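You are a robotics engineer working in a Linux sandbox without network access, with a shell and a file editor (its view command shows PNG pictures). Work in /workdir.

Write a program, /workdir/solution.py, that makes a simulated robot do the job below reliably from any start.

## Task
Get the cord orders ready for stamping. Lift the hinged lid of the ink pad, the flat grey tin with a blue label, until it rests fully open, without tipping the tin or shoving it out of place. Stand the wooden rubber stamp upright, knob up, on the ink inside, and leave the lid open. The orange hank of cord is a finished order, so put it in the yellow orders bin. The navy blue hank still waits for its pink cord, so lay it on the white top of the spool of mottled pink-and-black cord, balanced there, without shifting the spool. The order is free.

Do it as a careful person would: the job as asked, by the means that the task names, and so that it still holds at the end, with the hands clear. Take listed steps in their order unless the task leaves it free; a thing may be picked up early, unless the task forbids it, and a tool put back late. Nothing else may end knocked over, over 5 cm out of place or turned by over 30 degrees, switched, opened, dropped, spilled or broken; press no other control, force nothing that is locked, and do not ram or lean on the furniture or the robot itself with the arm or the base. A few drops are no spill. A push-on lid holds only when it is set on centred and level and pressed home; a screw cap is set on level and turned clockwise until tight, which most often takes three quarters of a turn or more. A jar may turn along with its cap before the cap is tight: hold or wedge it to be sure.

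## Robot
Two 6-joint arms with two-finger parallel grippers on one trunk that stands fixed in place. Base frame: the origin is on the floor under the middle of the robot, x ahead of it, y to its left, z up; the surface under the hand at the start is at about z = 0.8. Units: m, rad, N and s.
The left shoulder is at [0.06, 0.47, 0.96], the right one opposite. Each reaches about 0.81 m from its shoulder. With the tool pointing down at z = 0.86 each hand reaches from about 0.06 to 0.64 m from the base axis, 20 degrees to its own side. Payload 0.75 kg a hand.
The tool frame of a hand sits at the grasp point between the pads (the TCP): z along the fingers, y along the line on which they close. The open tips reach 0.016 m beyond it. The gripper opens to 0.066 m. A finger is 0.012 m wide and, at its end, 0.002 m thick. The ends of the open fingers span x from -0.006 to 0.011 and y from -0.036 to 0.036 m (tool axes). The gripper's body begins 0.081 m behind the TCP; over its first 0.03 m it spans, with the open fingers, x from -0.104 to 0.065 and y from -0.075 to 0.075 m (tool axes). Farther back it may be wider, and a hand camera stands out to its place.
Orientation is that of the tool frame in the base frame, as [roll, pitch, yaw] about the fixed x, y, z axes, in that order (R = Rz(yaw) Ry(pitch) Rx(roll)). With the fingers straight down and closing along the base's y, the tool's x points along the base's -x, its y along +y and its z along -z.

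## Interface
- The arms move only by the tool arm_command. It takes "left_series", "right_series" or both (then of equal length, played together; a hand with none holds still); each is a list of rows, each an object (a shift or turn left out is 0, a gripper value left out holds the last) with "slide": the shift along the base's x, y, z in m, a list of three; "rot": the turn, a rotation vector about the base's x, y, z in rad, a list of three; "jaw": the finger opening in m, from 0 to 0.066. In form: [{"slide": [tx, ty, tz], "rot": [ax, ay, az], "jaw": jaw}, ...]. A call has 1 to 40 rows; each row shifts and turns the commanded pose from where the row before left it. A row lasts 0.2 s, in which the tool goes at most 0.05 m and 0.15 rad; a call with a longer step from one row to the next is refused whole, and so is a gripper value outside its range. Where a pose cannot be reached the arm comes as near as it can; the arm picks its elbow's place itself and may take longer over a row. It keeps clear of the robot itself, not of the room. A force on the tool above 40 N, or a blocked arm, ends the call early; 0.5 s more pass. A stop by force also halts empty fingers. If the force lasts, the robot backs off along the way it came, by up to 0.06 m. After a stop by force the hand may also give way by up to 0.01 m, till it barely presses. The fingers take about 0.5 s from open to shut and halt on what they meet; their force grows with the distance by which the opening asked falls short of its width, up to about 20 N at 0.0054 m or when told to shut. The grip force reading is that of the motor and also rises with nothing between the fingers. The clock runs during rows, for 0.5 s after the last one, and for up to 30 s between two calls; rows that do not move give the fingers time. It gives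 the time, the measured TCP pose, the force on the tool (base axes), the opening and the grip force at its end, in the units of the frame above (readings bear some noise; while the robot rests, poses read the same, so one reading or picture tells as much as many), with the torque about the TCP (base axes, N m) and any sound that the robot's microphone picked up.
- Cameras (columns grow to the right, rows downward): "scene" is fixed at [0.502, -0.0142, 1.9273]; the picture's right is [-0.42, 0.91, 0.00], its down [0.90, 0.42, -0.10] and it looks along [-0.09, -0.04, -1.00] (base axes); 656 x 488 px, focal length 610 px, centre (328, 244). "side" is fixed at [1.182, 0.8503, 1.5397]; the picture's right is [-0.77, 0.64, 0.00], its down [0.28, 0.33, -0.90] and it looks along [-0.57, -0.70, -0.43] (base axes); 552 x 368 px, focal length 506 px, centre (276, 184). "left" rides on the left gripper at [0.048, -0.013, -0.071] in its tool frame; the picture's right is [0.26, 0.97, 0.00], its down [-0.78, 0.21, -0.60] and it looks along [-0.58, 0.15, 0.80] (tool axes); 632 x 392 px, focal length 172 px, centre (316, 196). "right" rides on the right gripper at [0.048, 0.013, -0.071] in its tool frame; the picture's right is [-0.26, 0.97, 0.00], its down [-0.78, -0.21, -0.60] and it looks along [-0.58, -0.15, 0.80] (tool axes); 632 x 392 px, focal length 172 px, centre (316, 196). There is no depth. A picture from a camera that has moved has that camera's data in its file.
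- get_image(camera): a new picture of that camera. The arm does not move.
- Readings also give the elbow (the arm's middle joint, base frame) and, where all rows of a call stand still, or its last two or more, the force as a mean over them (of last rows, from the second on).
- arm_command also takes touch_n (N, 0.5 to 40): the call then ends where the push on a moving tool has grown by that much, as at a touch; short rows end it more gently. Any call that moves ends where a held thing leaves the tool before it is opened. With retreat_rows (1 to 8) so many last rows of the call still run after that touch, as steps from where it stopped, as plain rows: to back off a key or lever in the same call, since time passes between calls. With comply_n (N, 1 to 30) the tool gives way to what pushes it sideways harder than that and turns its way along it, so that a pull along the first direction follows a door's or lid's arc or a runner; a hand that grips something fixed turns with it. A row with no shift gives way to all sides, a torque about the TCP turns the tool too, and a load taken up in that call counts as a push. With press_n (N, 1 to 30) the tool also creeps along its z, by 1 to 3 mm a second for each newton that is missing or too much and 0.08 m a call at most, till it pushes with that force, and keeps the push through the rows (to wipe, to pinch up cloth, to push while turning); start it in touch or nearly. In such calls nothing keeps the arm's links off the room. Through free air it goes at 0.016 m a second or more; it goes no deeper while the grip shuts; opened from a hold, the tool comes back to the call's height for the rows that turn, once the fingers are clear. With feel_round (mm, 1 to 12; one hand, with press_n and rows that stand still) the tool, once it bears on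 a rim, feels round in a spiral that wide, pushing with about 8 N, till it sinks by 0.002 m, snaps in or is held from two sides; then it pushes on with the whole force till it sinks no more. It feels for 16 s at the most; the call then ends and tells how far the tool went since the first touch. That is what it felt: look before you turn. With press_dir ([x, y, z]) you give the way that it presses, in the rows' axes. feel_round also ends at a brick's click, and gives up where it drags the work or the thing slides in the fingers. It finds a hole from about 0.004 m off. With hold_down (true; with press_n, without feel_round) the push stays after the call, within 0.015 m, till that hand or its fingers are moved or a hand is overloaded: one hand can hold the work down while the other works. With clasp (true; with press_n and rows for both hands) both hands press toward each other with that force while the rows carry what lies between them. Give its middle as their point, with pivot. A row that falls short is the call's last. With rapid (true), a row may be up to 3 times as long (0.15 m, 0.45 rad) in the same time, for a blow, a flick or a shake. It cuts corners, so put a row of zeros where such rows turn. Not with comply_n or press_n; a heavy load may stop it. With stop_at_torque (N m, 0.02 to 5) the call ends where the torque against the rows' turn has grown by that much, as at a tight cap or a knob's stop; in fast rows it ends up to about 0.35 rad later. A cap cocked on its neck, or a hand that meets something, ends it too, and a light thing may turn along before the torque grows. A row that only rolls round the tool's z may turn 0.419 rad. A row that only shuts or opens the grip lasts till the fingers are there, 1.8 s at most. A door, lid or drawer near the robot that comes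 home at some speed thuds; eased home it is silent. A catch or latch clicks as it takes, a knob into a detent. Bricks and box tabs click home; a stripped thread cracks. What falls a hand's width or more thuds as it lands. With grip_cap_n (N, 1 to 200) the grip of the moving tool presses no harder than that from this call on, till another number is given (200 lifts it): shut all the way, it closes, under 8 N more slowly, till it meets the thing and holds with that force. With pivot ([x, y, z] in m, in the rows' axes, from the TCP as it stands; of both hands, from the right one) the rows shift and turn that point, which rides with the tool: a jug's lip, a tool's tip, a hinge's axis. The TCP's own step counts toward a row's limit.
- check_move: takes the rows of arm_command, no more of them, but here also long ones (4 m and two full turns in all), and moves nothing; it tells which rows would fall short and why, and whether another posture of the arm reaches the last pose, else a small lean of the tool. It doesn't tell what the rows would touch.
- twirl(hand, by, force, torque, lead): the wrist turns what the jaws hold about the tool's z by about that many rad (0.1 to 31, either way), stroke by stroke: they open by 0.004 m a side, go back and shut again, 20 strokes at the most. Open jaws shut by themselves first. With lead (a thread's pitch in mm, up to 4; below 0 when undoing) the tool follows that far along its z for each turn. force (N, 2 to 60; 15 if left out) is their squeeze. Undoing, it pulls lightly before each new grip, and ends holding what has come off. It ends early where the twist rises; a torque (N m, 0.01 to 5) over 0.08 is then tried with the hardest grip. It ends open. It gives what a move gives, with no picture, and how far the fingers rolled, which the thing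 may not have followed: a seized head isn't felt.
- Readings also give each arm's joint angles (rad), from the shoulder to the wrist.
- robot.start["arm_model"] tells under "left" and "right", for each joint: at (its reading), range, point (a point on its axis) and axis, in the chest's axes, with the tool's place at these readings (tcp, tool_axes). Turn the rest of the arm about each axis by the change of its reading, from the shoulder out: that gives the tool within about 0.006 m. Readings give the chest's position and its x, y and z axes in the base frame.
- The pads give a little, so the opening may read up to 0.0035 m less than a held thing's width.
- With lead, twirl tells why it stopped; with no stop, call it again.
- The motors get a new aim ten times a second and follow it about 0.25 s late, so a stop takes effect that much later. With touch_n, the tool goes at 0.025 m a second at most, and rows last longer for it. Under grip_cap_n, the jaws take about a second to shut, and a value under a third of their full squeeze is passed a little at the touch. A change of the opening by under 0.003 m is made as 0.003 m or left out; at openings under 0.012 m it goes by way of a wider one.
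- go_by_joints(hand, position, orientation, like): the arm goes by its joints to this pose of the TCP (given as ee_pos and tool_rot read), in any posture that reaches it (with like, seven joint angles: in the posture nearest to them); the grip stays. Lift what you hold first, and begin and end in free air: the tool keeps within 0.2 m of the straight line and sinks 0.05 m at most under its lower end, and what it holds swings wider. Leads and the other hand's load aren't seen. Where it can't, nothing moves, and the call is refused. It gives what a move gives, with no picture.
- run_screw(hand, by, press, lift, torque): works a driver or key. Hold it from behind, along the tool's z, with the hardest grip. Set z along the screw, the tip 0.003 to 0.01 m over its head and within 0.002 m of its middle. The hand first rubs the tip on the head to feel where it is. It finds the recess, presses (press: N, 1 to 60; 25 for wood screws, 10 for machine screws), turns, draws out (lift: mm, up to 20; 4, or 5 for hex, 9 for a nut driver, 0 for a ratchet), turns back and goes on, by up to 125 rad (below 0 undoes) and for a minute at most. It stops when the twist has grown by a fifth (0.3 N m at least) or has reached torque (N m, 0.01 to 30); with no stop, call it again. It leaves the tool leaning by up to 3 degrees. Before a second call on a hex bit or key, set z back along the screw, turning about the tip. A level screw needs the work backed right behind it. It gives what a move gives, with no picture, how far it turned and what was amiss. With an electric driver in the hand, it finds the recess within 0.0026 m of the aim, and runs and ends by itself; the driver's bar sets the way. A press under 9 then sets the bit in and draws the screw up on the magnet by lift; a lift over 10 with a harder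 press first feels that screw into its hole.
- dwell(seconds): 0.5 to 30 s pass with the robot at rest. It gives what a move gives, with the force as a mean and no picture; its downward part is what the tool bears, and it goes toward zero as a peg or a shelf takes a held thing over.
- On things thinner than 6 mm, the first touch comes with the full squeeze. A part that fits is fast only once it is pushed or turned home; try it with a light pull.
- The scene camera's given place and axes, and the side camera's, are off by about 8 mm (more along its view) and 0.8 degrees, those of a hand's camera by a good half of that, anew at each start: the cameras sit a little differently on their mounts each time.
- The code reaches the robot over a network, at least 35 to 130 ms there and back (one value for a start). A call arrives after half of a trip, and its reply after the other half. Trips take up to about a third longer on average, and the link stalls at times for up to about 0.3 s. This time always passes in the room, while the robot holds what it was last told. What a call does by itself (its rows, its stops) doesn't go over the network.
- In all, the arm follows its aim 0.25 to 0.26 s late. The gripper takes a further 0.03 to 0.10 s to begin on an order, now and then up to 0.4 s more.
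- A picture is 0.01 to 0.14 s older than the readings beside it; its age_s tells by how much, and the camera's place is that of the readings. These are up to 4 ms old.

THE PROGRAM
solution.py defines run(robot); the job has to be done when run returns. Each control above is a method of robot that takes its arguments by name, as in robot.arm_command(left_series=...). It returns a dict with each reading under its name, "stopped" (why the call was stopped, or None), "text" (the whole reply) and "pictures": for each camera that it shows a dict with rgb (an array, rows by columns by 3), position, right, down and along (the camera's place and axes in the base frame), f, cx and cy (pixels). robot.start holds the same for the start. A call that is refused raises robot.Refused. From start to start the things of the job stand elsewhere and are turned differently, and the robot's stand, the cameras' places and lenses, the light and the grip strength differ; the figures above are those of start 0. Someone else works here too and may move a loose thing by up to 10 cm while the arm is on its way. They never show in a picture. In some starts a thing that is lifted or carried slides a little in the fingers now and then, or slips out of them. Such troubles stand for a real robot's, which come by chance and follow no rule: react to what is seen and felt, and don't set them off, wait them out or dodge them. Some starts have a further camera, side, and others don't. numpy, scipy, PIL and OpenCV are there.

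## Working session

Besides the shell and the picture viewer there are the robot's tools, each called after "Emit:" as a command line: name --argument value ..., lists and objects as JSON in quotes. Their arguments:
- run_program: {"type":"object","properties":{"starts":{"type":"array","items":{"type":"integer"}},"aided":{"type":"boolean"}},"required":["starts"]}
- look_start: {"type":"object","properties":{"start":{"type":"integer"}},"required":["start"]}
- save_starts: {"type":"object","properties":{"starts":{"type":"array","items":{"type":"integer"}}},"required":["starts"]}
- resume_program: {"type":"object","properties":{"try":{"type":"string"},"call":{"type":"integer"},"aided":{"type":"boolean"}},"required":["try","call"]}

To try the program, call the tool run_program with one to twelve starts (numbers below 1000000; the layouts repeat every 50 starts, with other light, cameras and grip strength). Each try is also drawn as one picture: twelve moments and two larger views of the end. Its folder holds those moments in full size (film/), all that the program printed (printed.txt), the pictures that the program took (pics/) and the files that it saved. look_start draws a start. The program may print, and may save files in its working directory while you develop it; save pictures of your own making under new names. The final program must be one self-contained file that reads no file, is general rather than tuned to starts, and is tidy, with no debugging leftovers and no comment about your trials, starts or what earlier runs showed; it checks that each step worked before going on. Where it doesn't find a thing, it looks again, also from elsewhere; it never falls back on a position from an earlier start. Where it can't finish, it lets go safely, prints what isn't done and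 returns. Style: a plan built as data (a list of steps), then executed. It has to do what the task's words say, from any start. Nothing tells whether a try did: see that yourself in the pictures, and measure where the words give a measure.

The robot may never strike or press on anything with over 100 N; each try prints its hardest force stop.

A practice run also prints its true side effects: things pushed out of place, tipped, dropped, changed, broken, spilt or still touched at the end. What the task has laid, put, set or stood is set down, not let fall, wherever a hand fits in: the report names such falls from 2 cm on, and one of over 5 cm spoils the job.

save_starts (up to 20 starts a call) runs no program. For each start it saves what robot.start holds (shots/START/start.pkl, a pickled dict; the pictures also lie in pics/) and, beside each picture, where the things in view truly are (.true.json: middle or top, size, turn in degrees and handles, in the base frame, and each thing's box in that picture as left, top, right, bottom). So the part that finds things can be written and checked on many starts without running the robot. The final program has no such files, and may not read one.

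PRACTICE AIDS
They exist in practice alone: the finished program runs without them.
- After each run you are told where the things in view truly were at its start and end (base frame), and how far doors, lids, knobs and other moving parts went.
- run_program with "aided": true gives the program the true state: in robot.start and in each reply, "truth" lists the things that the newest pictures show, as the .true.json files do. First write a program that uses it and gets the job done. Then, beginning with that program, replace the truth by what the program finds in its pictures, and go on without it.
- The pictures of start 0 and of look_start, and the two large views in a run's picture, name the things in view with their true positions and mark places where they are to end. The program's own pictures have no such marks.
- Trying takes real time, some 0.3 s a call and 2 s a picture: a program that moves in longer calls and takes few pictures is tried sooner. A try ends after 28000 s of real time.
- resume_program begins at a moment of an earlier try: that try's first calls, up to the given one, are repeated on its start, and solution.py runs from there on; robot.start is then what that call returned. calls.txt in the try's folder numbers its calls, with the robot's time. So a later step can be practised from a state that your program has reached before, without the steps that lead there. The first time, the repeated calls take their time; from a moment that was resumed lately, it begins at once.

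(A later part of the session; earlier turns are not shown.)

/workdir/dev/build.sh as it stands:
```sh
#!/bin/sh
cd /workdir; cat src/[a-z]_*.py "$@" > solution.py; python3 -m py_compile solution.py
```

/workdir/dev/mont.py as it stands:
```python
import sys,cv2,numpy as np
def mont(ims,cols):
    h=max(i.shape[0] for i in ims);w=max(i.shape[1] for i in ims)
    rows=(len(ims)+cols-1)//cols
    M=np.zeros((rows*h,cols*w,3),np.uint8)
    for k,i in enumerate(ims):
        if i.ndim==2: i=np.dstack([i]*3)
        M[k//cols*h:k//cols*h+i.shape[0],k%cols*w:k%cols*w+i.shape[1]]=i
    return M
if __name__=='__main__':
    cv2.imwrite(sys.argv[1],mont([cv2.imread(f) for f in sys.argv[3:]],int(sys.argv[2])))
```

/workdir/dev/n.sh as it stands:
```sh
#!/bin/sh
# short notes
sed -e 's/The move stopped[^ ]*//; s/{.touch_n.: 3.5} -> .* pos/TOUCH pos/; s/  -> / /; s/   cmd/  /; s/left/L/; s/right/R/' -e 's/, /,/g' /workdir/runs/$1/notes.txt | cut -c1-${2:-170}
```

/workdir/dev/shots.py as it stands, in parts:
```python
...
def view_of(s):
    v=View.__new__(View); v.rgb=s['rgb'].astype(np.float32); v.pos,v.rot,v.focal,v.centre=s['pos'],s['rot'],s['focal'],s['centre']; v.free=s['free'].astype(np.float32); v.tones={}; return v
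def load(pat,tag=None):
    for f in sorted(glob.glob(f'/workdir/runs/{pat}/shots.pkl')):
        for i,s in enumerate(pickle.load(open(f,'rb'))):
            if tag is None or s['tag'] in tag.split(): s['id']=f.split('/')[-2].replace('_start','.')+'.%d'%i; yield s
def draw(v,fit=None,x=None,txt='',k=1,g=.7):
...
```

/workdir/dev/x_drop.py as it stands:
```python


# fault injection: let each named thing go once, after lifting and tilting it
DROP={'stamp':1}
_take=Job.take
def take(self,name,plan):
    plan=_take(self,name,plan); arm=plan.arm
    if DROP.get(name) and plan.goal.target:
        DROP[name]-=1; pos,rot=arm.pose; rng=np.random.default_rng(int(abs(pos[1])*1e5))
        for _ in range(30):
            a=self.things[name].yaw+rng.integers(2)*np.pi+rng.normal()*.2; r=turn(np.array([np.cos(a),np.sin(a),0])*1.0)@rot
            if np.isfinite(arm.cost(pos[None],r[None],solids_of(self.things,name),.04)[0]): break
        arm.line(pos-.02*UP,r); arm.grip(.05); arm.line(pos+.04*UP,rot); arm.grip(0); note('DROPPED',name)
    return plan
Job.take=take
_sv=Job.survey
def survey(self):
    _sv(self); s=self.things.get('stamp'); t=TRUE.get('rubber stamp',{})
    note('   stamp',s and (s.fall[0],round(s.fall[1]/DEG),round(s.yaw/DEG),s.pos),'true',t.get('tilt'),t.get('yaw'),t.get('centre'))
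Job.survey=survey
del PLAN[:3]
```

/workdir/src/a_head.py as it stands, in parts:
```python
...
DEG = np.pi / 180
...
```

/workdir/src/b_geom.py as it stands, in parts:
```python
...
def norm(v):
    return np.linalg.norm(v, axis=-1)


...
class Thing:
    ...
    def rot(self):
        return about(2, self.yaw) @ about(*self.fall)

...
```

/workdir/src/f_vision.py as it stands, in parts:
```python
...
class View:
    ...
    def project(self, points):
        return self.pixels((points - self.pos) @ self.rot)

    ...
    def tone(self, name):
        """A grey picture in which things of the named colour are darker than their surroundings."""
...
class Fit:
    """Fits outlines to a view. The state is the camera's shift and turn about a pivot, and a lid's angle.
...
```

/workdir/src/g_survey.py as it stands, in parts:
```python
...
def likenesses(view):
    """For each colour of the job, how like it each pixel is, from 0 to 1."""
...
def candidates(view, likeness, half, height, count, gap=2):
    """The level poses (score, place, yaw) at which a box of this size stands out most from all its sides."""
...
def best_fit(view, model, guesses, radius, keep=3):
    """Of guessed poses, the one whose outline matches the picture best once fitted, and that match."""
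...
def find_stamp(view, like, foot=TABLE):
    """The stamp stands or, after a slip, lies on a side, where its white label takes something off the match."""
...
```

Emit:
run_program --starts '[220,221,228,229,231,232]' --aided true

```text
start 220: the program ran to its end; ended at 256 s after 142 calls; force stops 0; side effects: none; picture: runs/034_start220/film.png
truly, at the start (base frame, m): ink pad's lid middle [0.43, 0.016, 0.818], turned to -0.0 degrees (shut 0.0, open 130.0); rubber stamp middle [0.31, 0.168, 0.839], turned -23.0 degrees; ink pad middle [0.435, 0.019, 0.808], turned -56.0 degrees; orange hank of cord middle [0.397, -0.226, 0.815], turned -112.0 degrees; order bin middle [0.581, -0.295, 0.862], turned -93.0 degrees; navy blue hank of cord middle [0.46, 0.324, 0.815], turned 168.0 degrees; pink camouflage cord spool middle [0.564, -0.028, 0.859], turned 90.0 degrees; white cord spool middle [0.597, 0.166, 0.856], turned -90.0 degrees; pink camouflage cord end middle [0.513, -0.006, 0.804]
truly, at the end (base frame, m): ink pad's lid middle [0.488, 0.055, 0.849], turned to 130.0 degrees (shut 0.0, open 130.0); rubber stamp middle [0.435, 0.021, 0.853], turned -56.0 degrees; ink pad middle [0.436, 0.02, 0.808], turned -56.0 degrees; orange hank of cord middle [0.578, -0.297, 0.819], turned -167.0 degrees; order bin middle [0.581, -0.295, 0.863], turned -93.0 degrees; navy blue hank of cord middle [0.562, -0.028, 0.93], turned 120.0 degrees; pink camouflage cord spool middle [0.564, -0.028, 0.859], turned 90.0 degrees; scale's ON key middle [0.563, -0.485, 0.838], slid to -0.0 (shut 0.0, open 0.004); scale's ZERO key middle [0.563, -0.513, 0.838], slid to -0.0 (shut 0.0, open 0.004); scale's gram and metre key middle [0.563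, -0.541, 0.838], slid to -0.0 (shut 0.0, open 0.004)
truly, parts that move: ink pad's lid turns from 0 (shut) to 130 (open) degrees: -0 at the start, -0 to 130 on the way, 130 at the end; scale's ON key slides from 0 (shut) to 4 (open) mm: -0 at the start, -0 to -0 on the way, -0 at the end; scale's ZERO key slides from 0 (shut) to 4 (open) mm: -0 at the start, -0 to -0 on the way, -0 at the end; scale's gram and metre key slides from 0 (shut) to 4 (open) mm: -0 at the start, -0 to -0 on the way, -0 at the end; scale pan slides from -2 (shut) to 8 (open) mm: -0 at the start, -0 to -0 on the way, -0 at the end
Setback: injected: the held thing left the tool
All done.

start 221: the program ran to its end; ended at 272 s after 150 calls; force stops 0; side effects: none; picture: runs/034_start221/film.png
truly, at the start (base frame, m): ink pad's lid middle [0.347, -0.071, 0.818], turned to -0.0 degrees (shut 0.0, open 130.0); rubber stamp middle [0.42, 0.197, 0.839], turned 4.0 degrees; ink pad middle [0.345, -0.066, 0.808], turned 27.0 degrees; orange hank of cord middle [0.515, -0.076, 0.815], turned -48.0 degrees; order bin middle [0.55, -0.23, 0.862], turned -90.0 degrees; navy blue hank of cord middle [0.315, 0.258, 0.815], turned -77.0 degrees; pink camouflage cord spool middle [0.546, 0.07, 0.859], turned -38.0 degrees; white cord spool middle [0.597, 0.216, 0.856], turned -90.0 degrees
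truly, at the end (base frame, m): ink pad's lid middle [0.315, -0.007, 0.849], turned to 130.0 degrees (shut 0.0, open 130.0); rubber stamp middle [0.341, -0.062, 0.853], turned 26.0 degrees; ink pad middle [0.344, -0.063, 0.808], turned 27.0 degrees; orange hank of cord middle [0.542, -0.235, 0.819], turned -17.0 degrees; order bin middle [0.552, -0.229, 0.863], turned -90.0 degrees; navy blue hank of cord middle [0.545, 0.073, 0.93], turned -42.0 degrees; pink camouflage cord spool middle [0.546, 0.07, 0.859], turned -38.0 degrees; scale's ZERO key middle [0.563, -0.463, 0.838], slid to -0.0 (shut 0.0, open 0.004); scale's gram and metre key middle [0.563, -0.491, 0.838], slid to -0.0 (shut 0.0, open 0.004); scale's ON key middle [0.563, -0.435, 0.838], slid to -0.0 (shut 0.0, open 0.004)
truly, parts that move: ink pad's lid turns from 0 (shut) to 130 (open) degrees: -0 at the start, -0 to 130 on the way, 130 at the end; scale's ZERO key slides from 0 (shut) to 4 (open) mm: -0 at the start, -0 to -0 on the way, -0 at the end; scale's gram and metre key slides from 0 (shut) to 4 (open) mm: -0 at the start, -0 to -0 on the way, -0 at the end; scale's ON key slides from 0 (shut) to 4 (open) mm: -0 at the start, -0 to -0 on the way, -0 at the end; scale pan slides from -2 (shut) to 8 (open) mm: -0 at the start, -0 to -0 on the way, -0 at the end
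Setback: injected: the held thing left the tool
All done.

start 228: the program ran to its end; ended at 301 s after 162 calls; force stops 0; side effects: none; picture: runs/034_start228/film.png
truly, at the start (base frame, m): ink pad's lid middle [0.435, 0.063, 0.818], turned to -0.0 degrees (shut 0.0, open 130.0); rubber stamp middle [0.457, 0.243, 0.839], turned 1.0 degrees; ink pad middle [0.432, 0.058, 0.808], turned 143.0 degrees; orange hank of cord middle [0.305, -0.046, 0.815], turned 175.0 degrees; order bin middle [0.521, -0.171, 0.862], turned -97.0 degrees; navy blue hank of cord middle [0.328, 0.345, 0.815], turned 106.0 degrees; pink camouflage cord spool middle [0.603, 0.126, 0.859], turned -4.0 degrees; white cord spool middle [0.597, 0.266, 0.856], turned -90.0 degrees; pink camouflage cord end middle [0.629, 0.176, 0.804]
truly, at the end (base frame, m): ink pad's lid middle [0.394, 0.007, 0.849], turned to 129.9 degrees (shut 0.0, open 130.0); rubber stamp middle [0.434, 0.063, 0.853], turned -37.0 degrees; ink pad middle [0.432, 0.058, 0.808], turned 143.0 degrees; orange hank of cord middle [0.514, -0.178, 0.819], turned 174.0 degrees; order bin middle [0.522, -0.17, 0.863], turned -97.0 degrees; navy blue hank of cord middle [0.606, 0.122, 0.93], turned 135.0 degrees; pink camouflage cord spool middle [0.603, 0.126, 0.859], turned -4.0 degrees; scale's gram and metre key middle [0.563, -0.441, 0.838], slid to -0.0 (shut 0.0, open 0.004); scale's ZERO key middle [0.563, -0.413, 0.838], slid to -0.0 (shut 0.0, open 0.004); scale's ON key middle [0.563, -0.385, 0.838], slid to -0.0 (shut 0.0, open 0.004)
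truly, parts that move: ink pad's lid turns from 0 (shut) to 130 (open) degrees: -0 at the start, -0 to 130 on the way, 129.9 at the end; scale's gram and metre key slides from 0 (shut) to 4 (open) mm: -0 at the start, -0 to -0 on the way, -0 at the end; scale's ZERO key slides from 0 (shut) to 4 (open) mm: -0 at the start, -0 to -0 on the way, -0 at the end; scale's ON key slides from 0 (shut) to 4 (open) mm: -0 at the start, -0 to -0 on the way, -0 at the end; scale pan slides from -2 (shut) to 8 (open) mm: -0 at the start, -0 to -0 on the way, -0 at the end
Setback: the navy may have been moved
Setback: injected: the held thing left the tool
All done.

start 229: the program ran to its end; ended at 289 s after 160 calls; force stops 0; side effects: none; picture: runs/034_start229/film.png
truly, at the start (base frame, m): ink pad's lid middle [0.41, 0.073, 0.818], turned to -0.0 degrees (shut 0.0, open 130.0); rubber stamp middle [0.298, 0.261, 0.839], turned 66.0 degrees; ink pad middle [0.408, 0.068, 0.808], turned 165.0 degrees; orange hank of cord middle [0.329, -0.105, 0.815], turned -143.0 degrees; order bin middle [0.566, -0.233, 0.862], turned 82.0 degrees; navy blue hank of cord middle [0.486, 0.269, 0.815], turned -95.0 degrees; pink camouflage cord spool middle [0.559, -0.045, 0.859], turned 81.0 degrees; white cord spool middle [0.597, 0.216, 0.856], turned -90.0 degrees; pink camouflage cord end middle [0.512, -0.015, 0.804]
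truly, at the end (base frame, m): ink pad's lid middle [0.39, 0.005, 0.849], turned to 130.0 degrees (shut 0.0, open 130.0); rubber stamp middle [0.411, 0.079, 0.853], turned -15.0 degrees; ink pad middle [0.407, 0.066, 0.808], turned 164.0 degrees; orange hank of cord middle [0.55, -0.236, 0.819], turned 169.0 degrees; order bin middle [0.567, -0.233, 0.863], turned 82.0 degrees; navy blue hank of cord middle [0.56, -0.041, 0.93], turned -49.0 degrees; pink camouflage cord spool middle [0.559, -0.045, 0.859], turned 80.0 degrees; scale's ZERO key middle [0.563, -0.463, 0.838], slid to -0.0 (shut 0.0, open 0.004); scale's gram and metre key middle [0.563, -0.491, 0.838], slid to -0.0 (shut 0.0, open 0.004); scale's ON key middle [0.563, -0.435, 0.838], slid to -0.0 (shut 0.0, open 0.004)
truly, parts that move: ink pad's lid turns from 0 (shut) to 130 (open) degrees: -0 at the start, -0 to 130 on the way, 130 at the end; scale's ZERO key slides from 0 (shut) to 4 (open) mm: -0 at the start, -0 to -0 on the way, -0 at the end; scale's gram and metre key slides from 0 (shut) to 4 (open) mm: -0 at the start, -0 to -0 on the way, -0 at the end; scale's ON key slides from 0 (shut) to 4 (open) mm: -0 at the start, -0 to -0 on the way, -0 at the end; scale pan slides from -2 (shut) to 8 (open) mm: -0 at the start, -0 to -0 on the way, -0 at the end
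Setback: injected: the held thing left the tool
All done.

start 231: the program ran to its end; ended at 285 s after 156 calls; force stops 0; side effects: none; picture: runs/034_start231/film.png
truly, at the start (base frame, m): ink pad's lid middle [0.27, 0.021, 0.818], turned to -0.0 degrees (shut 0.0, open 130.0); rubber stamp middle [0.371, 0.177, 0.839], turned -58.0 degrees; ink pad middle [0.269, 0.026, 0.808], turned 10.0 degrees; orange hank of cord middle [0.373, -0.105, 0.815], turned 45.0 degrees; order bin middle [0.62, -0.234, 0.862], turned 97.0 degrees; navy blue hank of cord middle [0.311, 0.302, 0.815], turned 94.0 degrees; pink camouflage cord spool middle [0.596, 0.091, 0.859], turned 176.0 degrees; white cord spool middle [0.597, 0.216, 0.856], turned -90.0 degrees; pink camouflage cord end middle [0.57, 0.041, 0.804]
truly, at the end (base frame, m): ink pad's lid middle [0.257, 0.086, 0.849], turned to 130.0 degrees (shut 0.0, open 130.0); rubber stamp middle [0.268, 0.024, 0.853], turned -171.0 degrees; ink pad middle [0.269, 0.024, 0.808], turned 11.0 degrees; orange hank of cord middle [0.59, -0.24, 0.819], turned 6.0 degrees; order bin middle [0.621, -0.233, 0.863], turned 97.0 degrees; navy blue hank of cord middle [0.594, 0.092, 0.93], turned 140.0 degrees; pink camouflage cord spool middle [0.596, 0.091, 0.859], turned 176.0 degrees; scale's ZERO key middle [0.563, -0.463, 0.838], slid to -0.0 (shut 0.0, open 0.004); scale's gram and metre key middle [0.563, -0.491, 0.838], slid to -0.0 (shut 0.0, open 0.004); scale's ON key middle [0.563, -0.435, 0.838], slid to -0.0 (shut 0.0, open 0.004)
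truly, parts that move: ink pad's lid turns from 0 (shut) to 130 (open) degrees: -0 at the start, -0 to 130 on the way, 130 at the end; scale's ZERO key slides from 0 (shut) to 4 (open) mm: -0 at the start, -0 to -0 on the way, -0 at the end; scale's gram and metre key slides from 0 (shut) to 4 (open) mm: -0 at the start, -0 to -0 on the way, -0 at the end; scale's ON key slides from 0 (shut) to 4 (open) mm: -0 at the start, -0 to -0 on the way, -0 at the end; scale pan slides from -2 (shut) to 8 (open) mm: -0 at the start, -0 to -0 on the way, -0 at the end
Setback: the orange is not where it was seen
Setback: injected: the held thing left the tool
All done.

start 232: the program ran to its end; ended at 285 s after 168 calls; force stops 0; side effects: none; picture: runs/034_start232/film.png
truly, at the start (base frame, m): ink pad's lid middle [0.413, -0.043, 0.818], turned to -0.0 degrees (shut 0.0, open 130.0); rubber stamp middle [0.278, 0.206, 0.839], turned -59.0 degrees; ink pad middle [0.413, -0.048, 0.808], turned 179.0 degrees; orange hank of cord middle [0.361, -0.187, 0.815], turned -171.0 degrees; order bin middle [0.597, -0.227, 0.862], turned -102.0 degrees; navy blue hank of cord middle [0.395, 0.178, 0.815], turned 85.0 degrees; pink camouflage cord spool middle [0.567, 0.075, 0.859], turned -121.0 degrees; white cord spool middle [0.597, 0.216, 0.856], turned -90.0 degrees; pink camouflage cord end middle [0.599, 0.029, 0.804]
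truly, at the end (base frame, m): ink pad's lid middle [0.412, -0.118, 0.849], turned to 130.0 degrees (shut 0.0, open 130.0); rubber stamp middle [0.408, -0.047, 0.853], turned -1.0 degrees; ink pad middle [0.413, -0.055, 0.808], turned 179.0 degrees; orange hank of cord middle [0.571, -0.213, 0.819], turned 165.0 degrees; order bin middle [0.598, -0.225, 0.863], turned -102.0 degrees; navy blue hank of cord middle [0.564, 0.078, 0.93], turned 142.0 degrees; pink camouflage cord spool middle [0.567, 0.075, 0.859], turned -121.0 degrees; scale's ZERO key middle [0.563, -0.463, 0.838], slid to -0.0 (shut 0.0, open 0.004); scale's gram and metre key middle [0.563, -0.491, 0.838], slid to -0.0 (shut 0.0, open 0.004); scale's ON key middle [0.563, -0.435, 0.838], slid to -0.0 (shut 0.0, open 0.004)
truly, parts that move: ink pad's lid turns from 0 (shut) to 130 (open) degrees: -0 at the start, -0 to 130 on the way, 130 at the end; scale's ZERO key slides from 0 (shut) to 4 (open) mm: -0 at the start, -0 to -0 on the way, -0 at the end; scale's gram and metre key slides from 0 (shut) to 4 (open) mm: -0 at the start, -0 to -0 on the way, -0 at the end; scale's ON key slides from 0 (shut) to 4 (open) mm: -0 at the start, -0 to -0 on the way, -0 at the end; scale pan slides from -2 (shut) to 8 (open) mm: -0 at the start, -0 to -0 on the way, -0 at the end
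Setback: the orange may have been moved
Setback: injected: the held thing left the tool
All done.
```

```bash
cd /workdir; for s in 220 221 228 229 231 232; do echo "#### $s"; sh dev/n.sh 034_start$s 175 | awk '/DROPPED stamp/{f=1} f' | grep -E "DROPPED|survey|==" | sed -E 's/ or\(.*lid / lid /'; done
```

```text
#### 220
DROPPED stamp at 0.19 [0.32  0.141 0.9  ]
survey#26 t214 ti(436,20,808)-1-2 st(324,143,839)-1+1 lid 131/130.0 S2
== the stamp stands on the ink
survey#33 t255 ti(436,20,808)-2-2 st(435,21,853)-1-1 lid 127/130.0 S2
#### 221
DROPPED stamp at 0.11 [0.423 0.193 0.939]
survey#26 t225 ti(344,-63,808)+3+2 st(424,195,839)+0+4 lid 131/129.9 S2
== the stamp stands on the ink
survey#33 t272 ti(344,-63,808)+0+3 st(341,-62,853)-1+4 lid 131/130.0 S2
#### 228
DROPPED stamp at 0.32 [0.456 0.204 0.901]
survey#29 t254 ti(432,58,808)+4+1 st(458,205,839)+3+0 lid 128/129.8 S2
== the stamp stands on the ink
survey#36 t301 ti(432,58,808)+4+1 st(434,63,853)+3+1 lid 128/129.9 S2
#### 229
DROPPED stamp at 0.17 [0.317 0.244 0.902]
survey#26 t242 ti(408,65,808)+1+7 st(317,241,839)-1+9 lid 131/130.0 S2
== the stamp stands on the ink
survey#33 t288 ti(407,66,808)+1+7 st(411,79,853)+0+6 lid 131/130.0 S2
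#### 231
DROPPED stamp at 0.21 [0.373 0.174 0.983]
survey#29 t245 ti(269,23,808)+1-1 st(375,171,839)+0-1 lid 129/129.9 S2
== the stamp stands on the ink
survey#36 t285 ti(269,24,808)+1-1 st(268,24,853)+2+1 lid 129/130.0 S2
#### 232
DROPPED stamp at 0.14 [0.29  0.189 0.896]
survey#28 t242 ti(413,-56,808)-5-5 st(291,196,839)-6-7 lid 129/130.0 S2
== the stamp stands on the ink
survey#35 t285 ti(413,-55,808)-6-4 st(408,-47,853)-6-6 lid 129/130.0 S2
```

```bash
cd /workdir; sed -i 's/^del PLAN\[:3\]//' dev/x_drop.py; sh dev/build.sh dev/x_log.py dev/x_drop.py
```

```text
(no output)
```

Emit:
run_program --starts '[234,221,228,229,231,232]' --aided true

```text
start 234: the program ran to its end; ended at 361 s after 171 calls; force stops 0; side effects: stamp tipped; stamp was dropped, not set down; picture: runs/035_start234/film.png
truly, at the start (base frame, m): ink pad's lid middle [0.326, -0.01, 0.818], turned to -0.0 degrees (shut 0.0, open 130.0); rubber stamp middle [0.482, 0.112, 0.839], turned 80.0 degrees; ink pad middle [0.329, -0.005, 0.808], turned -34.0 degrees; orange hank of cord middle [0.49, -0.01, 0.815], turned 99.0 degrees; order bin middle [0.55, -0.225, 0.862], turned -91.0 degrees; navy blue hank of cord middle [0.458, 0.318, 0.815], turned 4.0 degrees; pink camouflage cord spool middle [0.579, 0.094, 0.859], turned 81.0 degrees; pink camouflage cord end middle [0.525, 0.121, 0.804]; white cord spool middle [0.597, 0.216, 0.856], turned -90.0 degrees
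truly, at the end (base frame, m): ink pad's lid middle [0.362, 0.042, 0.85], turned to 128.0 degrees (shut 0.0, open 130.0); rubber stamp middle [0.488, 0.105, 0.817], turned 95.0 degrees; ink pad middle [0.326, -0.008, 0.808], turned -36.0 degrees; orange hank of cord middle [0.55, -0.222, 0.819], turned 17.0 degrees; order bin middle [0.552, -0.224, 0.863], turned -91.0 degrees; navy blue hank of cord middle [0.582, 0.095, 0.93], turned -26.0 degrees; pink camouflage cord spool middle [0.579, 0.094, 0.859], turned 81.0 degrees; scale's ZERO key middle [0.563, -0.463, 0.838], slid to -0.0 (shut 0.0, open 0.004); scale's gram and metre key middle [0.563, -0.491, 0.838], slid to -0.0 (shut 0.0, open 0.004); scale's ON key middle [0.563, -0.435, 0.838], slid to -0.0 (shut 0.0, open 0.004)
truly, parts that move: ink pad's lid turns from 0 (shut) to 130 (open) degrees: -0 at the start, -0 to 130 on the way, 128 at the end; scale's ZERO key slides from 0 (shut) to 4 (open) mm: -0 at the start, -0 to -0 on the way, -0 at the end; scale's gram and metre key slides from 0 (shut) to 4 (open) mm: -0 at the start, -0 to -0 on the way, -0 at the end; scale's ON key slides from 0 (shut) to 4 (open) mm: -0 at the start, -0 to -0 on the way, -0 at the end; scale pan slides from -2 (shut) to 8 (open) mm: -0 at the start, -0 to -0 on the way, -0 at the end
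Setback: the stamp has slipped from the fingers
Setback: the stamp is not where it was seen
Setback: the stamp is not where it was seen
Setback: the stamp is not where it was seen
Setback: the stamp is not where it was seen
Setback: the stamp is not where it was seen
Not done: the stamp stands on the ink

start 221: the program ran to its end; ended at 352 s after 194 calls; force stops 0; side effects: none; picture: runs/035_start221/film.png
truly, at the start (base frame, m): ink pad's lid middle [0.347, -0.071, 0.818], turned to -0.0 degrees (shut 0.0, open 130.0); rubber stamp middle [0.42, 0.197, 0.839], turned 4.0 degrees; ink pad middle [0.345, -0.066, 0.808], turned 27.0 degrees; orange hank of cord middle [0.515, -0.076, 0.815], turned -48.0 degrees; order bin middle [0.55, -0.23, 0.862], turned -90.0 degrees; navy blue hank of cord middle [0.315, 0.258, 0.815], turned -77.0 degrees; pink camouflage cord spool middle [0.546, 0.07, 0.859], turned -38.0 degrees; white cord spool middle [0.597, 0.216, 0.856], turned -90.0 degrees
truly, at the end (base frame, m): ink pad's lid middle [0.316, -0.009, 0.849], turned to 130.0 degrees (shut 0.0, open 130.0); rubber stamp middle [0.347, -0.06, 0.853], turned -153.0 degrees; ink pad middle [0.344, -0.065, 0.808], turned 27.0 degrees; orange hank of cord middle [0.544, -0.237, 0.819], turned -16.0 degrees; order bin middle [0.553, -0.228, 0.863], turned -90.0 degrees; navy blue hank of cord middle [0.547, 0.072, 0.93], turned -42.0 degrees; pink camouflage cord spool middle [0.546, 0.07, 0.859], turned -38.0 degrees; scale's ZERO key middle [0.563, -0.463, 0.838], slid to -0.0 (shut 0.0, open 0.004); scale's gram and metre key middle [0.563, -0.491, 0.838], slid to -0.0 (shut 0.0, open 0.004); scale's ON key middle [0.563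, -0.435, 0.838], slid to -0.0 (shut 0.0, open 0.004)
truly, parts that move: ink pad's lid turns from 0 (shut) to 130 (open) degrees: -0 at the start, -0 to 130 on the way, 130 at the end; scale's ZERO key slides from 0 (shut) to 4 (open) mm: -0 at the start, -0 to -0 on the way, -0 at the end; scale's gram and metre key slides from 0 (shut) to 4 (open) mm: -0 at the start, -0 to -0 on the way, -0 at the end; scale's ON key slides from 0 (shut) to 4 (open) mm: -0 at the start, -0 to -0 on the way, -0 at the end; scale pan slides from -2 (shut) to 8 (open) mm: -0 at the start, -0 to -0 on the way, -0 at the end
Setback: the stamp has slipped from the fingers
All done.

start 228: the program ran to its end; ended at 377 s after 197 calls; force stops 0; side effects: none; picture: runs/035_start228/film.png
truly, at the start (base frame, m): ink pad's lid middle [0.435, 0.063, 0.818], turned to -0.0 degrees (shut 0.0, open 130.0); rubber stamp middle [0.457, 0.243, 0.839], turned 1.0 degrees; ink pad middle [0.432, 0.058, 0.808], turned 143.0 degrees; orange hank of cord middle [0.305, -0.046, 0.815], turned 175.0 degrees; order bin middle [0.521, -0.171, 0.862], turned -97.0 degrees; navy blue hank of cord middle [0.328, 0.345, 0.815], turned 106.0 degrees; pink camouflage cord spool middle [0.603, 0.126, 0.859], turned -4.0 degrees; white cord spool middle [0.597, 0.266, 0.856], turned -90.0 degrees; pink camouflage cord end middle [0.629, 0.176, 0.804]
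truly, at the end (base frame, m): ink pad's lid middle [0.393, 0.006, 0.849], turned to 129.8 degrees (shut 0.0, open 130.0); rubber stamp middle [0.43, 0.061, 0.853], turned -37.0 degrees; ink pad middle [0.431, 0.056, 0.808], turned 143.0 degrees; orange hank of cord middle [0.578, -0.196, 0.819], turned 171.0 degrees; order bin middle [0.606, -0.197, 0.863], turned -97.0 degrees; navy blue hank of cord middle [0.605, 0.124, 0.93], turned 137.0 degrees; pink camouflage cord spool middle [0.604, 0.125, 0.859], turned -5.0 degrees; scale's gram and metre key middle [0.563, -0.441, 0.838], slid to -0.0 (shut 0.0, open 0.004); scale's ZERO key middle [0.563, -0.413, 0.838], slid to -0.0 (shut 0.0, open 0.004); scale's ON key middle [0.563, -0.385, 0.838], slid to -0.0 (shut 0.0, open 0.004)
truly, parts that move: ink pad's lid turns from 0 (shut) to 130 (open) degrees: -0 at the start, -0 to 129.8 on the way, 129.8 at the end; scale's gram and metre key slides from 0 (shut) to 4 (open) mm: -0 at the start, -0 to -0 on the way, -0 at the end; scale's ZERO key slides from 0 (shut) to 4 (open) mm: -0 at the start, -0 to -0 on the way, -0 at the end; scale's ON key slides from 0 (shut) to 4 (open) mm: -0 at the start, -0 to -0 on the way, -0 at the end; scale pan slides from -2 (shut) to 8 (open) mm: -0 at the start, -0 to -0 on the way, -0 at the end
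Setback: the bin is not where it was seen
Setback: the stamp has slipped from the fingers
All done.

start 229: the program ran to its end; ended at 301 s after 151 calls; force stops 0; side effects: none; picture: runs/035_start229/film.png
truly, at the start (base frame, m): ink pad's lid middle [0.41, 0.073, 0.818], turned to -0.0 degrees (shut 0.0, open 130.0); rubber stamp middle [0.298, 0.261, 0.839], turned 66.0 degrees; ink pad middle [0.408, 0.068, 0.808], turned 165.0 degrees; orange hank of cord middle [0.329, -0.105, 0.815], turned -143.0 degrees; order bin middle [0.566, -0.233, 0.862], turned 82.0 degrees; navy blue hank of cord middle [0.486, 0.269, 0.815], turned -95.0 degrees; pink camouflage cord spool middle [0.559, -0.045, 0.859], turned 81.0 degrees; white cord spool middle [0.597, 0.216, 0.856], turned -90.0 degrees; pink camouflage cord end middle [0.512, -0.015, 0.804]
truly, at the end (base frame, m): ink pad's lid middle [0.391, 0.004, 0.849], turned to 130.0 degrees (shut 0.0, open 130.0); rubber stamp middle [0.41, 0.07, 0.853], turned -15.0 degrees; ink pad middle [0.408, 0.065, 0.808], turned 164.0 degrees; orange hank of cord middle [0.551, -0.235, 0.819], turned 170.0 degrees; order bin middle [0.566, -0.233, 0.863], turned 82.0 degrees; navy blue hank of cord middle [0.559, -0.043, 0.93], turned -53.0 degrees; pink camouflage cord spool middle [0.559, -0.045, 0.859], turned 80.0 degrees; scale's ZERO key middle [0.563, -0.463, 0.838], slid to -0.0 (shut 0.0, open 0.004); scale's gram and metre key middle [0.563, -0.491, 0.838], slid to -0.0 (shut 0.0, open 0.004); scale's ON key middle [0.563, -0.435, 0.838], slid to -0.0 (shut 0.0, open 0.004)
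truly, parts that move: ink pad's lid turns from 0 (shut) to 130 (open) degrees: -0 at the start, -0 to 130 on the way, 130 at the end; scale's ZERO key slides from 0 (shut) to 4 (open) mm: -0 at the start, -0 to -0 on the way, -0 at the end; scale's gram and metre key slides from 0 (shut) to 4 (open) mm: -0 at the start, -0 to -0 on the way, -0 at the end; scale's ON key slides from 0 (shut) to 4 (open) mm: -0 at the start, -0 to -0 on the way, -0 at the end; scale pan slides from -2 (shut) to 8 (open) mm: -0 at the start, -0 to -0 on the way, -0 at the end
Setback: the stamp has slipped from the fingers
All done.

start 231: the program ran to its end; ended at 374 s after 192 calls; force stops 0; side effects: none; picture: runs/035_start231/film.png
truly, at the start (base frame, m): ink pad's lid middle [0.27, 0.021, 0.818], turned to -0.0 degrees (shut 0.0, open 130.0); rubber stamp middle [0.371, 0.177, 0.839], turned -58.0 degrees; ink pad middle [0.269, 0.026, 0.808], turned 10.0 degrees; orange hank of cord middle [0.373, -0.105, 0.815], turned 45.0 degrees; order bin middle [0.62, -0.234, 0.862], turned 97.0 degrees; navy blue hank of cord middle [0.311, 0.302, 0.815], turned 94.0 degrees; pink camouflage cord spool middle [0.596, 0.091, 0.859], turned 176.0 degrees; white cord spool middle [0.597, 0.216, 0.856], turned -90.0 degrees; pink camouflage cord end middle [0.57, 0.041, 0.804]
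truly, at the end (base frame, m): ink pad's lid middle [0.258, 0.091, 0.849], turned to 129.9 degrees (shut 0.0, open 130.0); rubber stamp middle [0.274, 0.026, 0.853], turned -171.0 degrees; ink pad middle [0.269, 0.029, 0.808], turned 10.0 degrees; orange hank of cord middle [0.588, -0.24, 0.819], turned 5.0 degrees; order bin middle [0.62, -0.234, 0.863], turned 97.0 degrees; navy blue hank of cord middle [0.594, 0.092, 0.93], turned 141.0 degrees; pink camouflage cord spool middle [0.596, 0.091, 0.859], turned 176.0 degrees; scale's ZERO key middle [0.563, -0.463, 0.838], slid to -0.0 (shut 0.0, open 0.004); scale's gram and metre key middle [0.563, -0.491, 0.838], slid to -0.0 (shut 0.0, open 0.004); scale's ON key middle [0.563, -0.435, 0.838], slid to -0.0 (shut 0.0, open 0.004)
truly, parts that move: ink pad's lid turns from 0 (shut) to 130 (open) degrees: -0 at the start, -0 to 130 on the way, 129.9 at the end; scale's ZERO key slides from 0 (shut) to 4 (open) mm: -0 at the start, -0 to -0 on the way, -0 at the end; scale's gram and metre key slides from 0 (shut) to 4 (open) mm: -0 at the start, -0 to -0 on the way, -0 at the end; scale's ON key slides from 0 (shut) to 4 (open) mm: -0 at the start, -0 to -0 on the way, -0 at the end; scale pan slides from -2 (shut) to 8 (open) mm: -0 at the start, -0 to -0 on the way, -0 at the end
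Setback: the orange is not where it was seen
Setback: the stamp has slipped from the fingers
All done.

start 232: the program ran to its end; ended at 348 s after 186 calls; force stops 0; side effects: none; picture: runs/035_start232/film.png
truly, at the start (base frame, m): ink pad's lid middle [0.413, -0.043, 0.818], turned to -0.0 degrees (shut 0.0, open 130.0); rubber stamp middle [0.278, 0.206, 0.839], turned -59.0 degrees; ink pad middle [0.413, -0.048, 0.808], turned 179.0 degrees; orange hank of cord middle [0.361, -0.187, 0.815], turned -171.0 degrees; order bin middle [0.597, -0.227, 0.862], turned -102.0 degrees; navy blue hank of cord middle [0.395, 0.178, 0.815], turned 85.0 degrees; pink camouflage cord spool middle [0.567, 0.075, 0.859], turned -121.0 degrees; white cord spool middle [0.597, 0.216, 0.856], turned -90.0 degrees; pink camouflage cord end middle [0.599, 0.029, 0.804]
truly, at the end (base frame, m): ink pad's lid middle [0.413, -0.116, 0.849], turned to 130.0 degrees (shut 0.0, open 130.0); rubber stamp middle [0.411, -0.046, 0.853], turned 180.0 degrees; ink pad middle [0.414, -0.053, 0.808], turned 179.0 degrees; orange hank of cord middle [0.561, -0.212, 0.819], turned 167.0 degrees; order bin middle [0.598, -0.224, 0.863], turned -103.0 degrees; navy blue hank of cord middle [0.562, 0.078, 0.93], turned 142.0 degrees; pink camouflage cord spool middle [0.567, 0.075, 0.859], turned -121.0 degrees; scale's ZERO key middle [0.563, -0.463, 0.838], slid to -0.0 (shut 0.0, open 0.004); scale's gram and metre key middle [0.563, -0.491, 0.838], slid to -0.0 (shut 0.0, open 0.004); scale's ON key middle [0.563, -0.435, 0.838], slid to -0.0 (shut 0.0, open 0.004)
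truly, parts that move: ink pad's lid turns from 0 (shut) to 130 (open) degrees: -0 at the start, -0 to 130 on the way, 130 at the end; scale's ZERO key slides from 0 (shut) to 4 (open) mm: -0 at the start, -0 to -0 on the way, -0 at the end; scale's gram and metre key slides from 0 (shut) to 4 (open) mm: -0 at the start, -0 to -0 on the way, -0 at the end; scale's ON key slides from 0 (shut) to 4 (open) mm: -0 at the start, -0 to -0 on the way, -0 at the end; scale pan slides from -2 (shut) to 8 (open) mm: -0 at the start, -0 to -0 on the way, -0 at the end
Setback: the orange may have been moved
Setback: the stamp has slipped from the fingers
All done.
```

```bash
cd /workdir; export OMP_NUM_THREADS=1 OPENBLAS_NUM_THREADS=1; for s in 234 221 228 229 231 232; do echo "#### $s"; sh dev/n.sh 035_start$s 175 | awk '/DROPPED stamp/{f=1} f' | grep -E "^   stamp|==|look.*stamp" | head -7 | sed -E 's/ or\(.*lid / lid /'; done; grep -n "end of swing\|^survey" runs/035_start234/notes.txt | sed -E 's/ st\(.*lid / lid /' | head -8
```

```text
#### 234
   stamp (0,0,-4,array([0.478,0.104,0.8  ])) true 94 95.0 [0.488,0.105,0.817]
== the stamp stands on the ink
  look#28 l stamp [-6  3 11] [  1   1 -11   0] q0.35 n252 w0.0659
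   stamp (0,0,-5,array([0.478,0.103,0.8  ])) true 94 95.0 [0.488,0.105,0.817]
== the stamp stands on the ink
  look#30 l stamp [-11  17  10] [-5  0  1  0] q0.39 n284 w0.0659
   stamp (0,0,-4,array([0.478,0.103,0.8  ])) true 94 95.0 [0.488,0.105,0.817]
#### 221
   stamp (0,90,204,array([0.407,0.18 ,0.816])) true 89 25.0 [0.395,0.211,0.816]
== the stamp is upR
  look#28 l stamp [-6  4  8] [-1 -3 -1  0] q0.59 n380 w0.0660
  look#29 l stamp [3 0 7] [-1 -3 -1  0] q0.56 n480 w0.0660
   stamp (0,0,117,array([0.374,0.204,0.8  ])) true 0 -64.0 [0.377,0.2,0.839]
== the stamp stands on the ink
  look#33 l stamp [-5  1  3] [-3  3  2  0] q0.63 n260 w0.0658
#### 228
   stamp (0,0,161,array([0.468,0.268,0.8  ])) true 0 -19.0 [0.464,0.27,0.839]
== the stamp stands on the ink
  look#36 l stamp [5 3 5] [ 2 -2 -3  0] q0.75 n176 w0.0660
  look#37 l stamp [-1 -4 -2] [ 5 -2 -2  0] q0.80 n224 w0.0660
   stamp (0,0,145,array([0.433,0.061,0.814])) true 0 -37.0 [0.43,0.061,0.853]
#### 229
   stamp (0,0,44,array([0.273,0.3  ,0.8  ])) true 0 42.0 [0.271,0.29,0.839]
== the stamp stands on the ink
  look#28 l stamp [0 5 0] [ 1 -3  0  0] q0.79 n192 w0.0660
  look#29 l stamp [0 1 2] [ 1 -3  1  0] q0.93 n244 w0.0660
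   stamp (0,0,-15,array([0.411,0.075,0.814])) true 0 -15.0 [0.41,0.07,0.853]
#### 231
   stamp (0,90,110,array([0.332,0.176,0.816])) true 89 -70.0 [0.37,0.191,0.816]
== the stamp is upR
  look#32 l stamp [ 3  0 -1] [-2  1  0  0] q0.79 n424 w0.0660
  look#33 l stamp [-3 -2  2] [-2 -1  0  0] q0.78 n528 w0.0660
   stamp (0,0,-4,array([0.411,0.202,0.8  ])) true 0 177.0 [0.411,0.204,0.839]
== the stamp stands on the ink
  look#37 l stamp [-2 -4  2] [ 1 -2  0  0] q0.86 n200 w0.0660
#### 232
   stamp (0,90,112,array([0.248,0.212,0.816])) true 89 -67.0 [0.285,0.232,0.816]
== the stamp is upR
  look#30 l stamp [ 1 -1  6] [1 2 0 0] q0.74 n344 w0.0660
  look#31 l stamp [-2 -1  5] [1 2 0 0] q0.72 n452 w0.0660
   stamp (0,0,92,array([0.363,0.115,0.8  ])) true 0 -90.0 [0.366,0.118,0.839]
== the stamp stands on the ink
  look#35 l stamp [1 0 3] [ 1 -2  4  0] q1.00 n168 w0.0656
1:survey#0 t14 ti(329,-5,808)+15+12 lid 0/-0.0 S2
6:survey#2 t31 ti(329,-5,808)-2-2 lid 0/-0.0 S2
20:survey#9 t87 ti(329,-5,808)-2-2 lid 0/-0.0 S2
35:survey#16 t137 ti(329,-5,808)-2-2 lid 0/-0.0 S2
42:   end of swing lid 130.0 tilt 5
43:survey#22 t192 ti(329,-5,808)-5+1 lid 129/129.6 S2
57:survey#27 t243 ti(326,-8,808)-5+1 lid 127/128.0 S2
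62:survey#29 t267 ti(326,-8,808)-5+1 lid 127/128.0 S2
```

```bash
cd /workdir; export OMP_NUM_THREADS=1 OPENBLAS_NUM_THREADS=1; python3 - <<'E'
exec(open('/workdir/dev/shots.py').read())
S=list(load('035_start234')); s=S[27]; v=view_of(s); u=v.project(np.array([.48,.1,.82])).astype(int)
a=cv2.resize(s['rgb'][u[1]-49:u[1]+49,u[0]-79:u[0]+79,::-1],None,fx=4,fy=4,interpolation=cv2.INTER_CUBIC)
cv2.imwrite('/tmp/v.png',np.hstack([a,S[28]['rgb'][...,::-1]]))
L=likenesses(v); print(find_stamp(v,L))
for i in (28,30):
    v=view_of(S[i]); L=likenesses(v); print(find_stamp(v,L))
print(s['true']['rubber stamp'])
E
```

```text
(np.float64(0.5295034319162368), Thing(kind='stamp', pos=array([0.498, 0.114, 0.8  ]), yaw=np.float64(-0.06464073965012031), lid=0.0, fall=(0, 0.0)))
(np.float64(0.35533042848110197), Thing(kind='stamp', pos=array([0.467, 0.098, 0.8  ]), yaw=np.float64(0.26468789112155355), lid=0.0, fall=(0, 0.0)))
(np.float64(0.4149289999008179), Thing(kind='stamp', pos=array([0.409, 0.08 , 0.816]), yaw=np.float64(1.8723390177562889), lid=0.0, fall=(0, 1.5707963267948966)))
{'name': 'rubber stamp', 'centre': [0.488, 0.105, 0.817], 'size': [0.062, 0.032, 0.078], 'yaw': 95.0, 'tilt': 94, 'foot_top_z': [0.798, 0.836]}
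```

View /tmp/v.png

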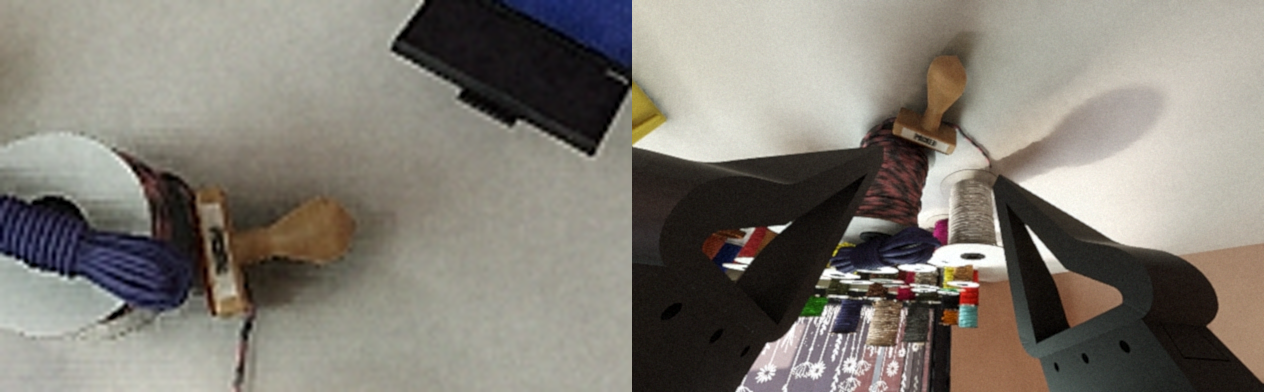

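```bash
cd /workdir; export OMP_NUM_THREADS=1 OPENBLAS_NUM_THREADS=1; python3 dev/t_lie.py '03[35]*' 3;  python3 dev/t_lie.py '01[89]*' 3; time python3 dev/t_lie.py set
```

```text
033.220.34 108 [0.437 0.421 0.578 0.276 0.259 0.288]
033.220.47 108 [0.405 0.39  0.551 0.271 0.268 0.281]
033.221.38 108 [0.569 0.468 0.711 0.381 0.257 0.29 ]
033.221.45 108 [0.579 0.44  0.709 0.385 0.257 0.283]
033.224.34 123 [0.631 0.336 0.461 0.292 0.26  0.289]
033.224.42 123 [0.628 0.354 0.499 0.289 0.25  0.257]
035.221.27 89 [0.38  0.653 0.391 0.203 0.263 0.297]
035.234.27 94 [0.553 0.351 0.524 0.421 0.303 0.278]
035.234.33 94 [0.578 0.355 0.51  0.425 0.305 0.375]
018.12.17 89 [0.533 0.63  0.495 0.388 0.259 0.312]
018.12.25 89 [0.532 0.625 0.528 0.405 0.268 0.323]
019.12.13 89 [0.468 0.658 0.49  0.365 0.25  0.315]
019.73.16 89 [0.33  0.548 0.483 0.338 0.347 0.358]
[[0.509 0.2   0.269 0.235 0.2   0.218]
 [0.636 0.238 0.295 0.277 0.225 0.249]
 [0.696 0.283 0.364 0.336 0.284 0.315]
 [0.745 0.325 0.439 0.412 0.401 0.392]
 [0.781 0.445 0.511 0.475 0.521 0.7  ]]
[[0.411 0.527 0.479 0.407 0.456]
 [0.477 0.608 0.609 0.604 0.584]
 [0.625 0.749 0.708 0.784 1.007]]
real	1m15.681s
user	2m22.016s
sys	0m0.535s
```

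```bash
cd /workdir; export OMP_NUM_THREADS=1 OPENBLAS_NUM_THREADS=1; python3 - <<'E'
exec(open('/workdir/dev/shots.py').read())
ims=[]
for run,i in (('035_start234',27),('035_start221',27),('019_start73',16),('018_start12',17)):
    s=list(load(run))[i]; v=view_of(s); L=likenesses(v); t=s['true']['rubber stamp']; c=np.array(t['centre'])
    C=[p for p in candidates(v,L['wood'],(0.027,0.014),.83,5) if np.linalg.norm(p[1][:2]-c[:2])<.075]
    for back in (.03,.04,.05):
        G=[]
        for _,place,_ in C:
          for yaw in np.arange(0,360,15)*DEG:
            st=Thing('stamp',np.r_[place[:2],.816],yaw,fall=(0,90*DEG)); G.append(replace(st,pos=st.pos-back*st.rot[:,2]*[1,1,0]))
        m,th=best_fit(v,stamp_model,G,.02); print(run,len(C),back,round(m,2),th.pos,round(th.yaw/DEG),t['yaw'],C[0][1],c)
    u=v.project(c).astype(int); fit=Fit(v,stamp_model,th,th.pos,2.5); im=draw(v,fit,np.zeros(7),k=5)[5*(u[1]-32):5*(u[1]+32),5*(u[0]-32):5*(u[0]+32)]
    w=cv2.resize(np.clip(128+v.tone('wood'),0,255).astype(np.uint8),None,fx=5,fy=5)[5*(u[1]-32):5*(u[1]+32),5*(u[0]-32):5*(u[0]+32)]
    ims.append(np.vstack([im,np.dstack([w]*3)]))
cv2.imwrite('/tmp/v.png',np.hstack(ims))
E
```

```text
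035_start234 1 0.03 0.35 [0.525 0.12  0.816] 276 95.0 [0.477 0.114 0.83 ] [0.488 0.105 0.817]
035_start234 1 0.04 0.79 [0.541 0.12  0.816] 274 95.0 [0.477 0.114 0.83 ] [0.488 0.105 0.817]
035_start234 1 0.05 0.79 [0.541 0.12  0.816] 275 95.0 [0.477 0.114 0.83 ] [0.488 0.105 0.817]
035_start221 1 0.03 0.65 [0.428 0.175 0.816] 204 25.0 [0.406 0.217 0.83 ] [0.395 0.211 0.816]
035_start221 1 0.04 0.65 [0.428 0.175 0.816] 204 25.0 [0.406 0.217 0.83 ] [0.395 0.211 0.816]
035_start221 1 0.05 0.65 [0.428 0.175 0.816] 204 25.0 [0.406 0.217 0.83 ] [0.395 0.211 0.816]
019_start73 1 0.03 0.55 [0.253 0.086 0.816] 149 -30.0 [0.279 0.127 0.83 ] [0.27  0.117 0.816]
019_start73 1 0.04 0.55 [0.253 0.086 0.816] 149 -30.0 [0.279 0.127 0.83 ] [0.27  0.117 0.816]
019_start73 1 0.05 0.55 [0.253 0.086 0.816] 149 -30.0 [0.279 0.127 0.83 ] [0.27  0.117 0.816]
018_start12 1 0.03 0.63 [0.429 0.105 0.816] 337 156.0 [0.407 0.062 0.83 ] [0.389 0.089 0.816]
018_start12 1 0.04 0.63 [0.429 0.105 0.816] 337 156.0 [0.407 0.062 0.83 ] [0.389 0.089 0.816]
018_start12 1 0.05 0.63 [0.429 0.105 0.816] 337 156.0 [0.407 0.062 0.83 ] [0.389 0.089 0.816]
```

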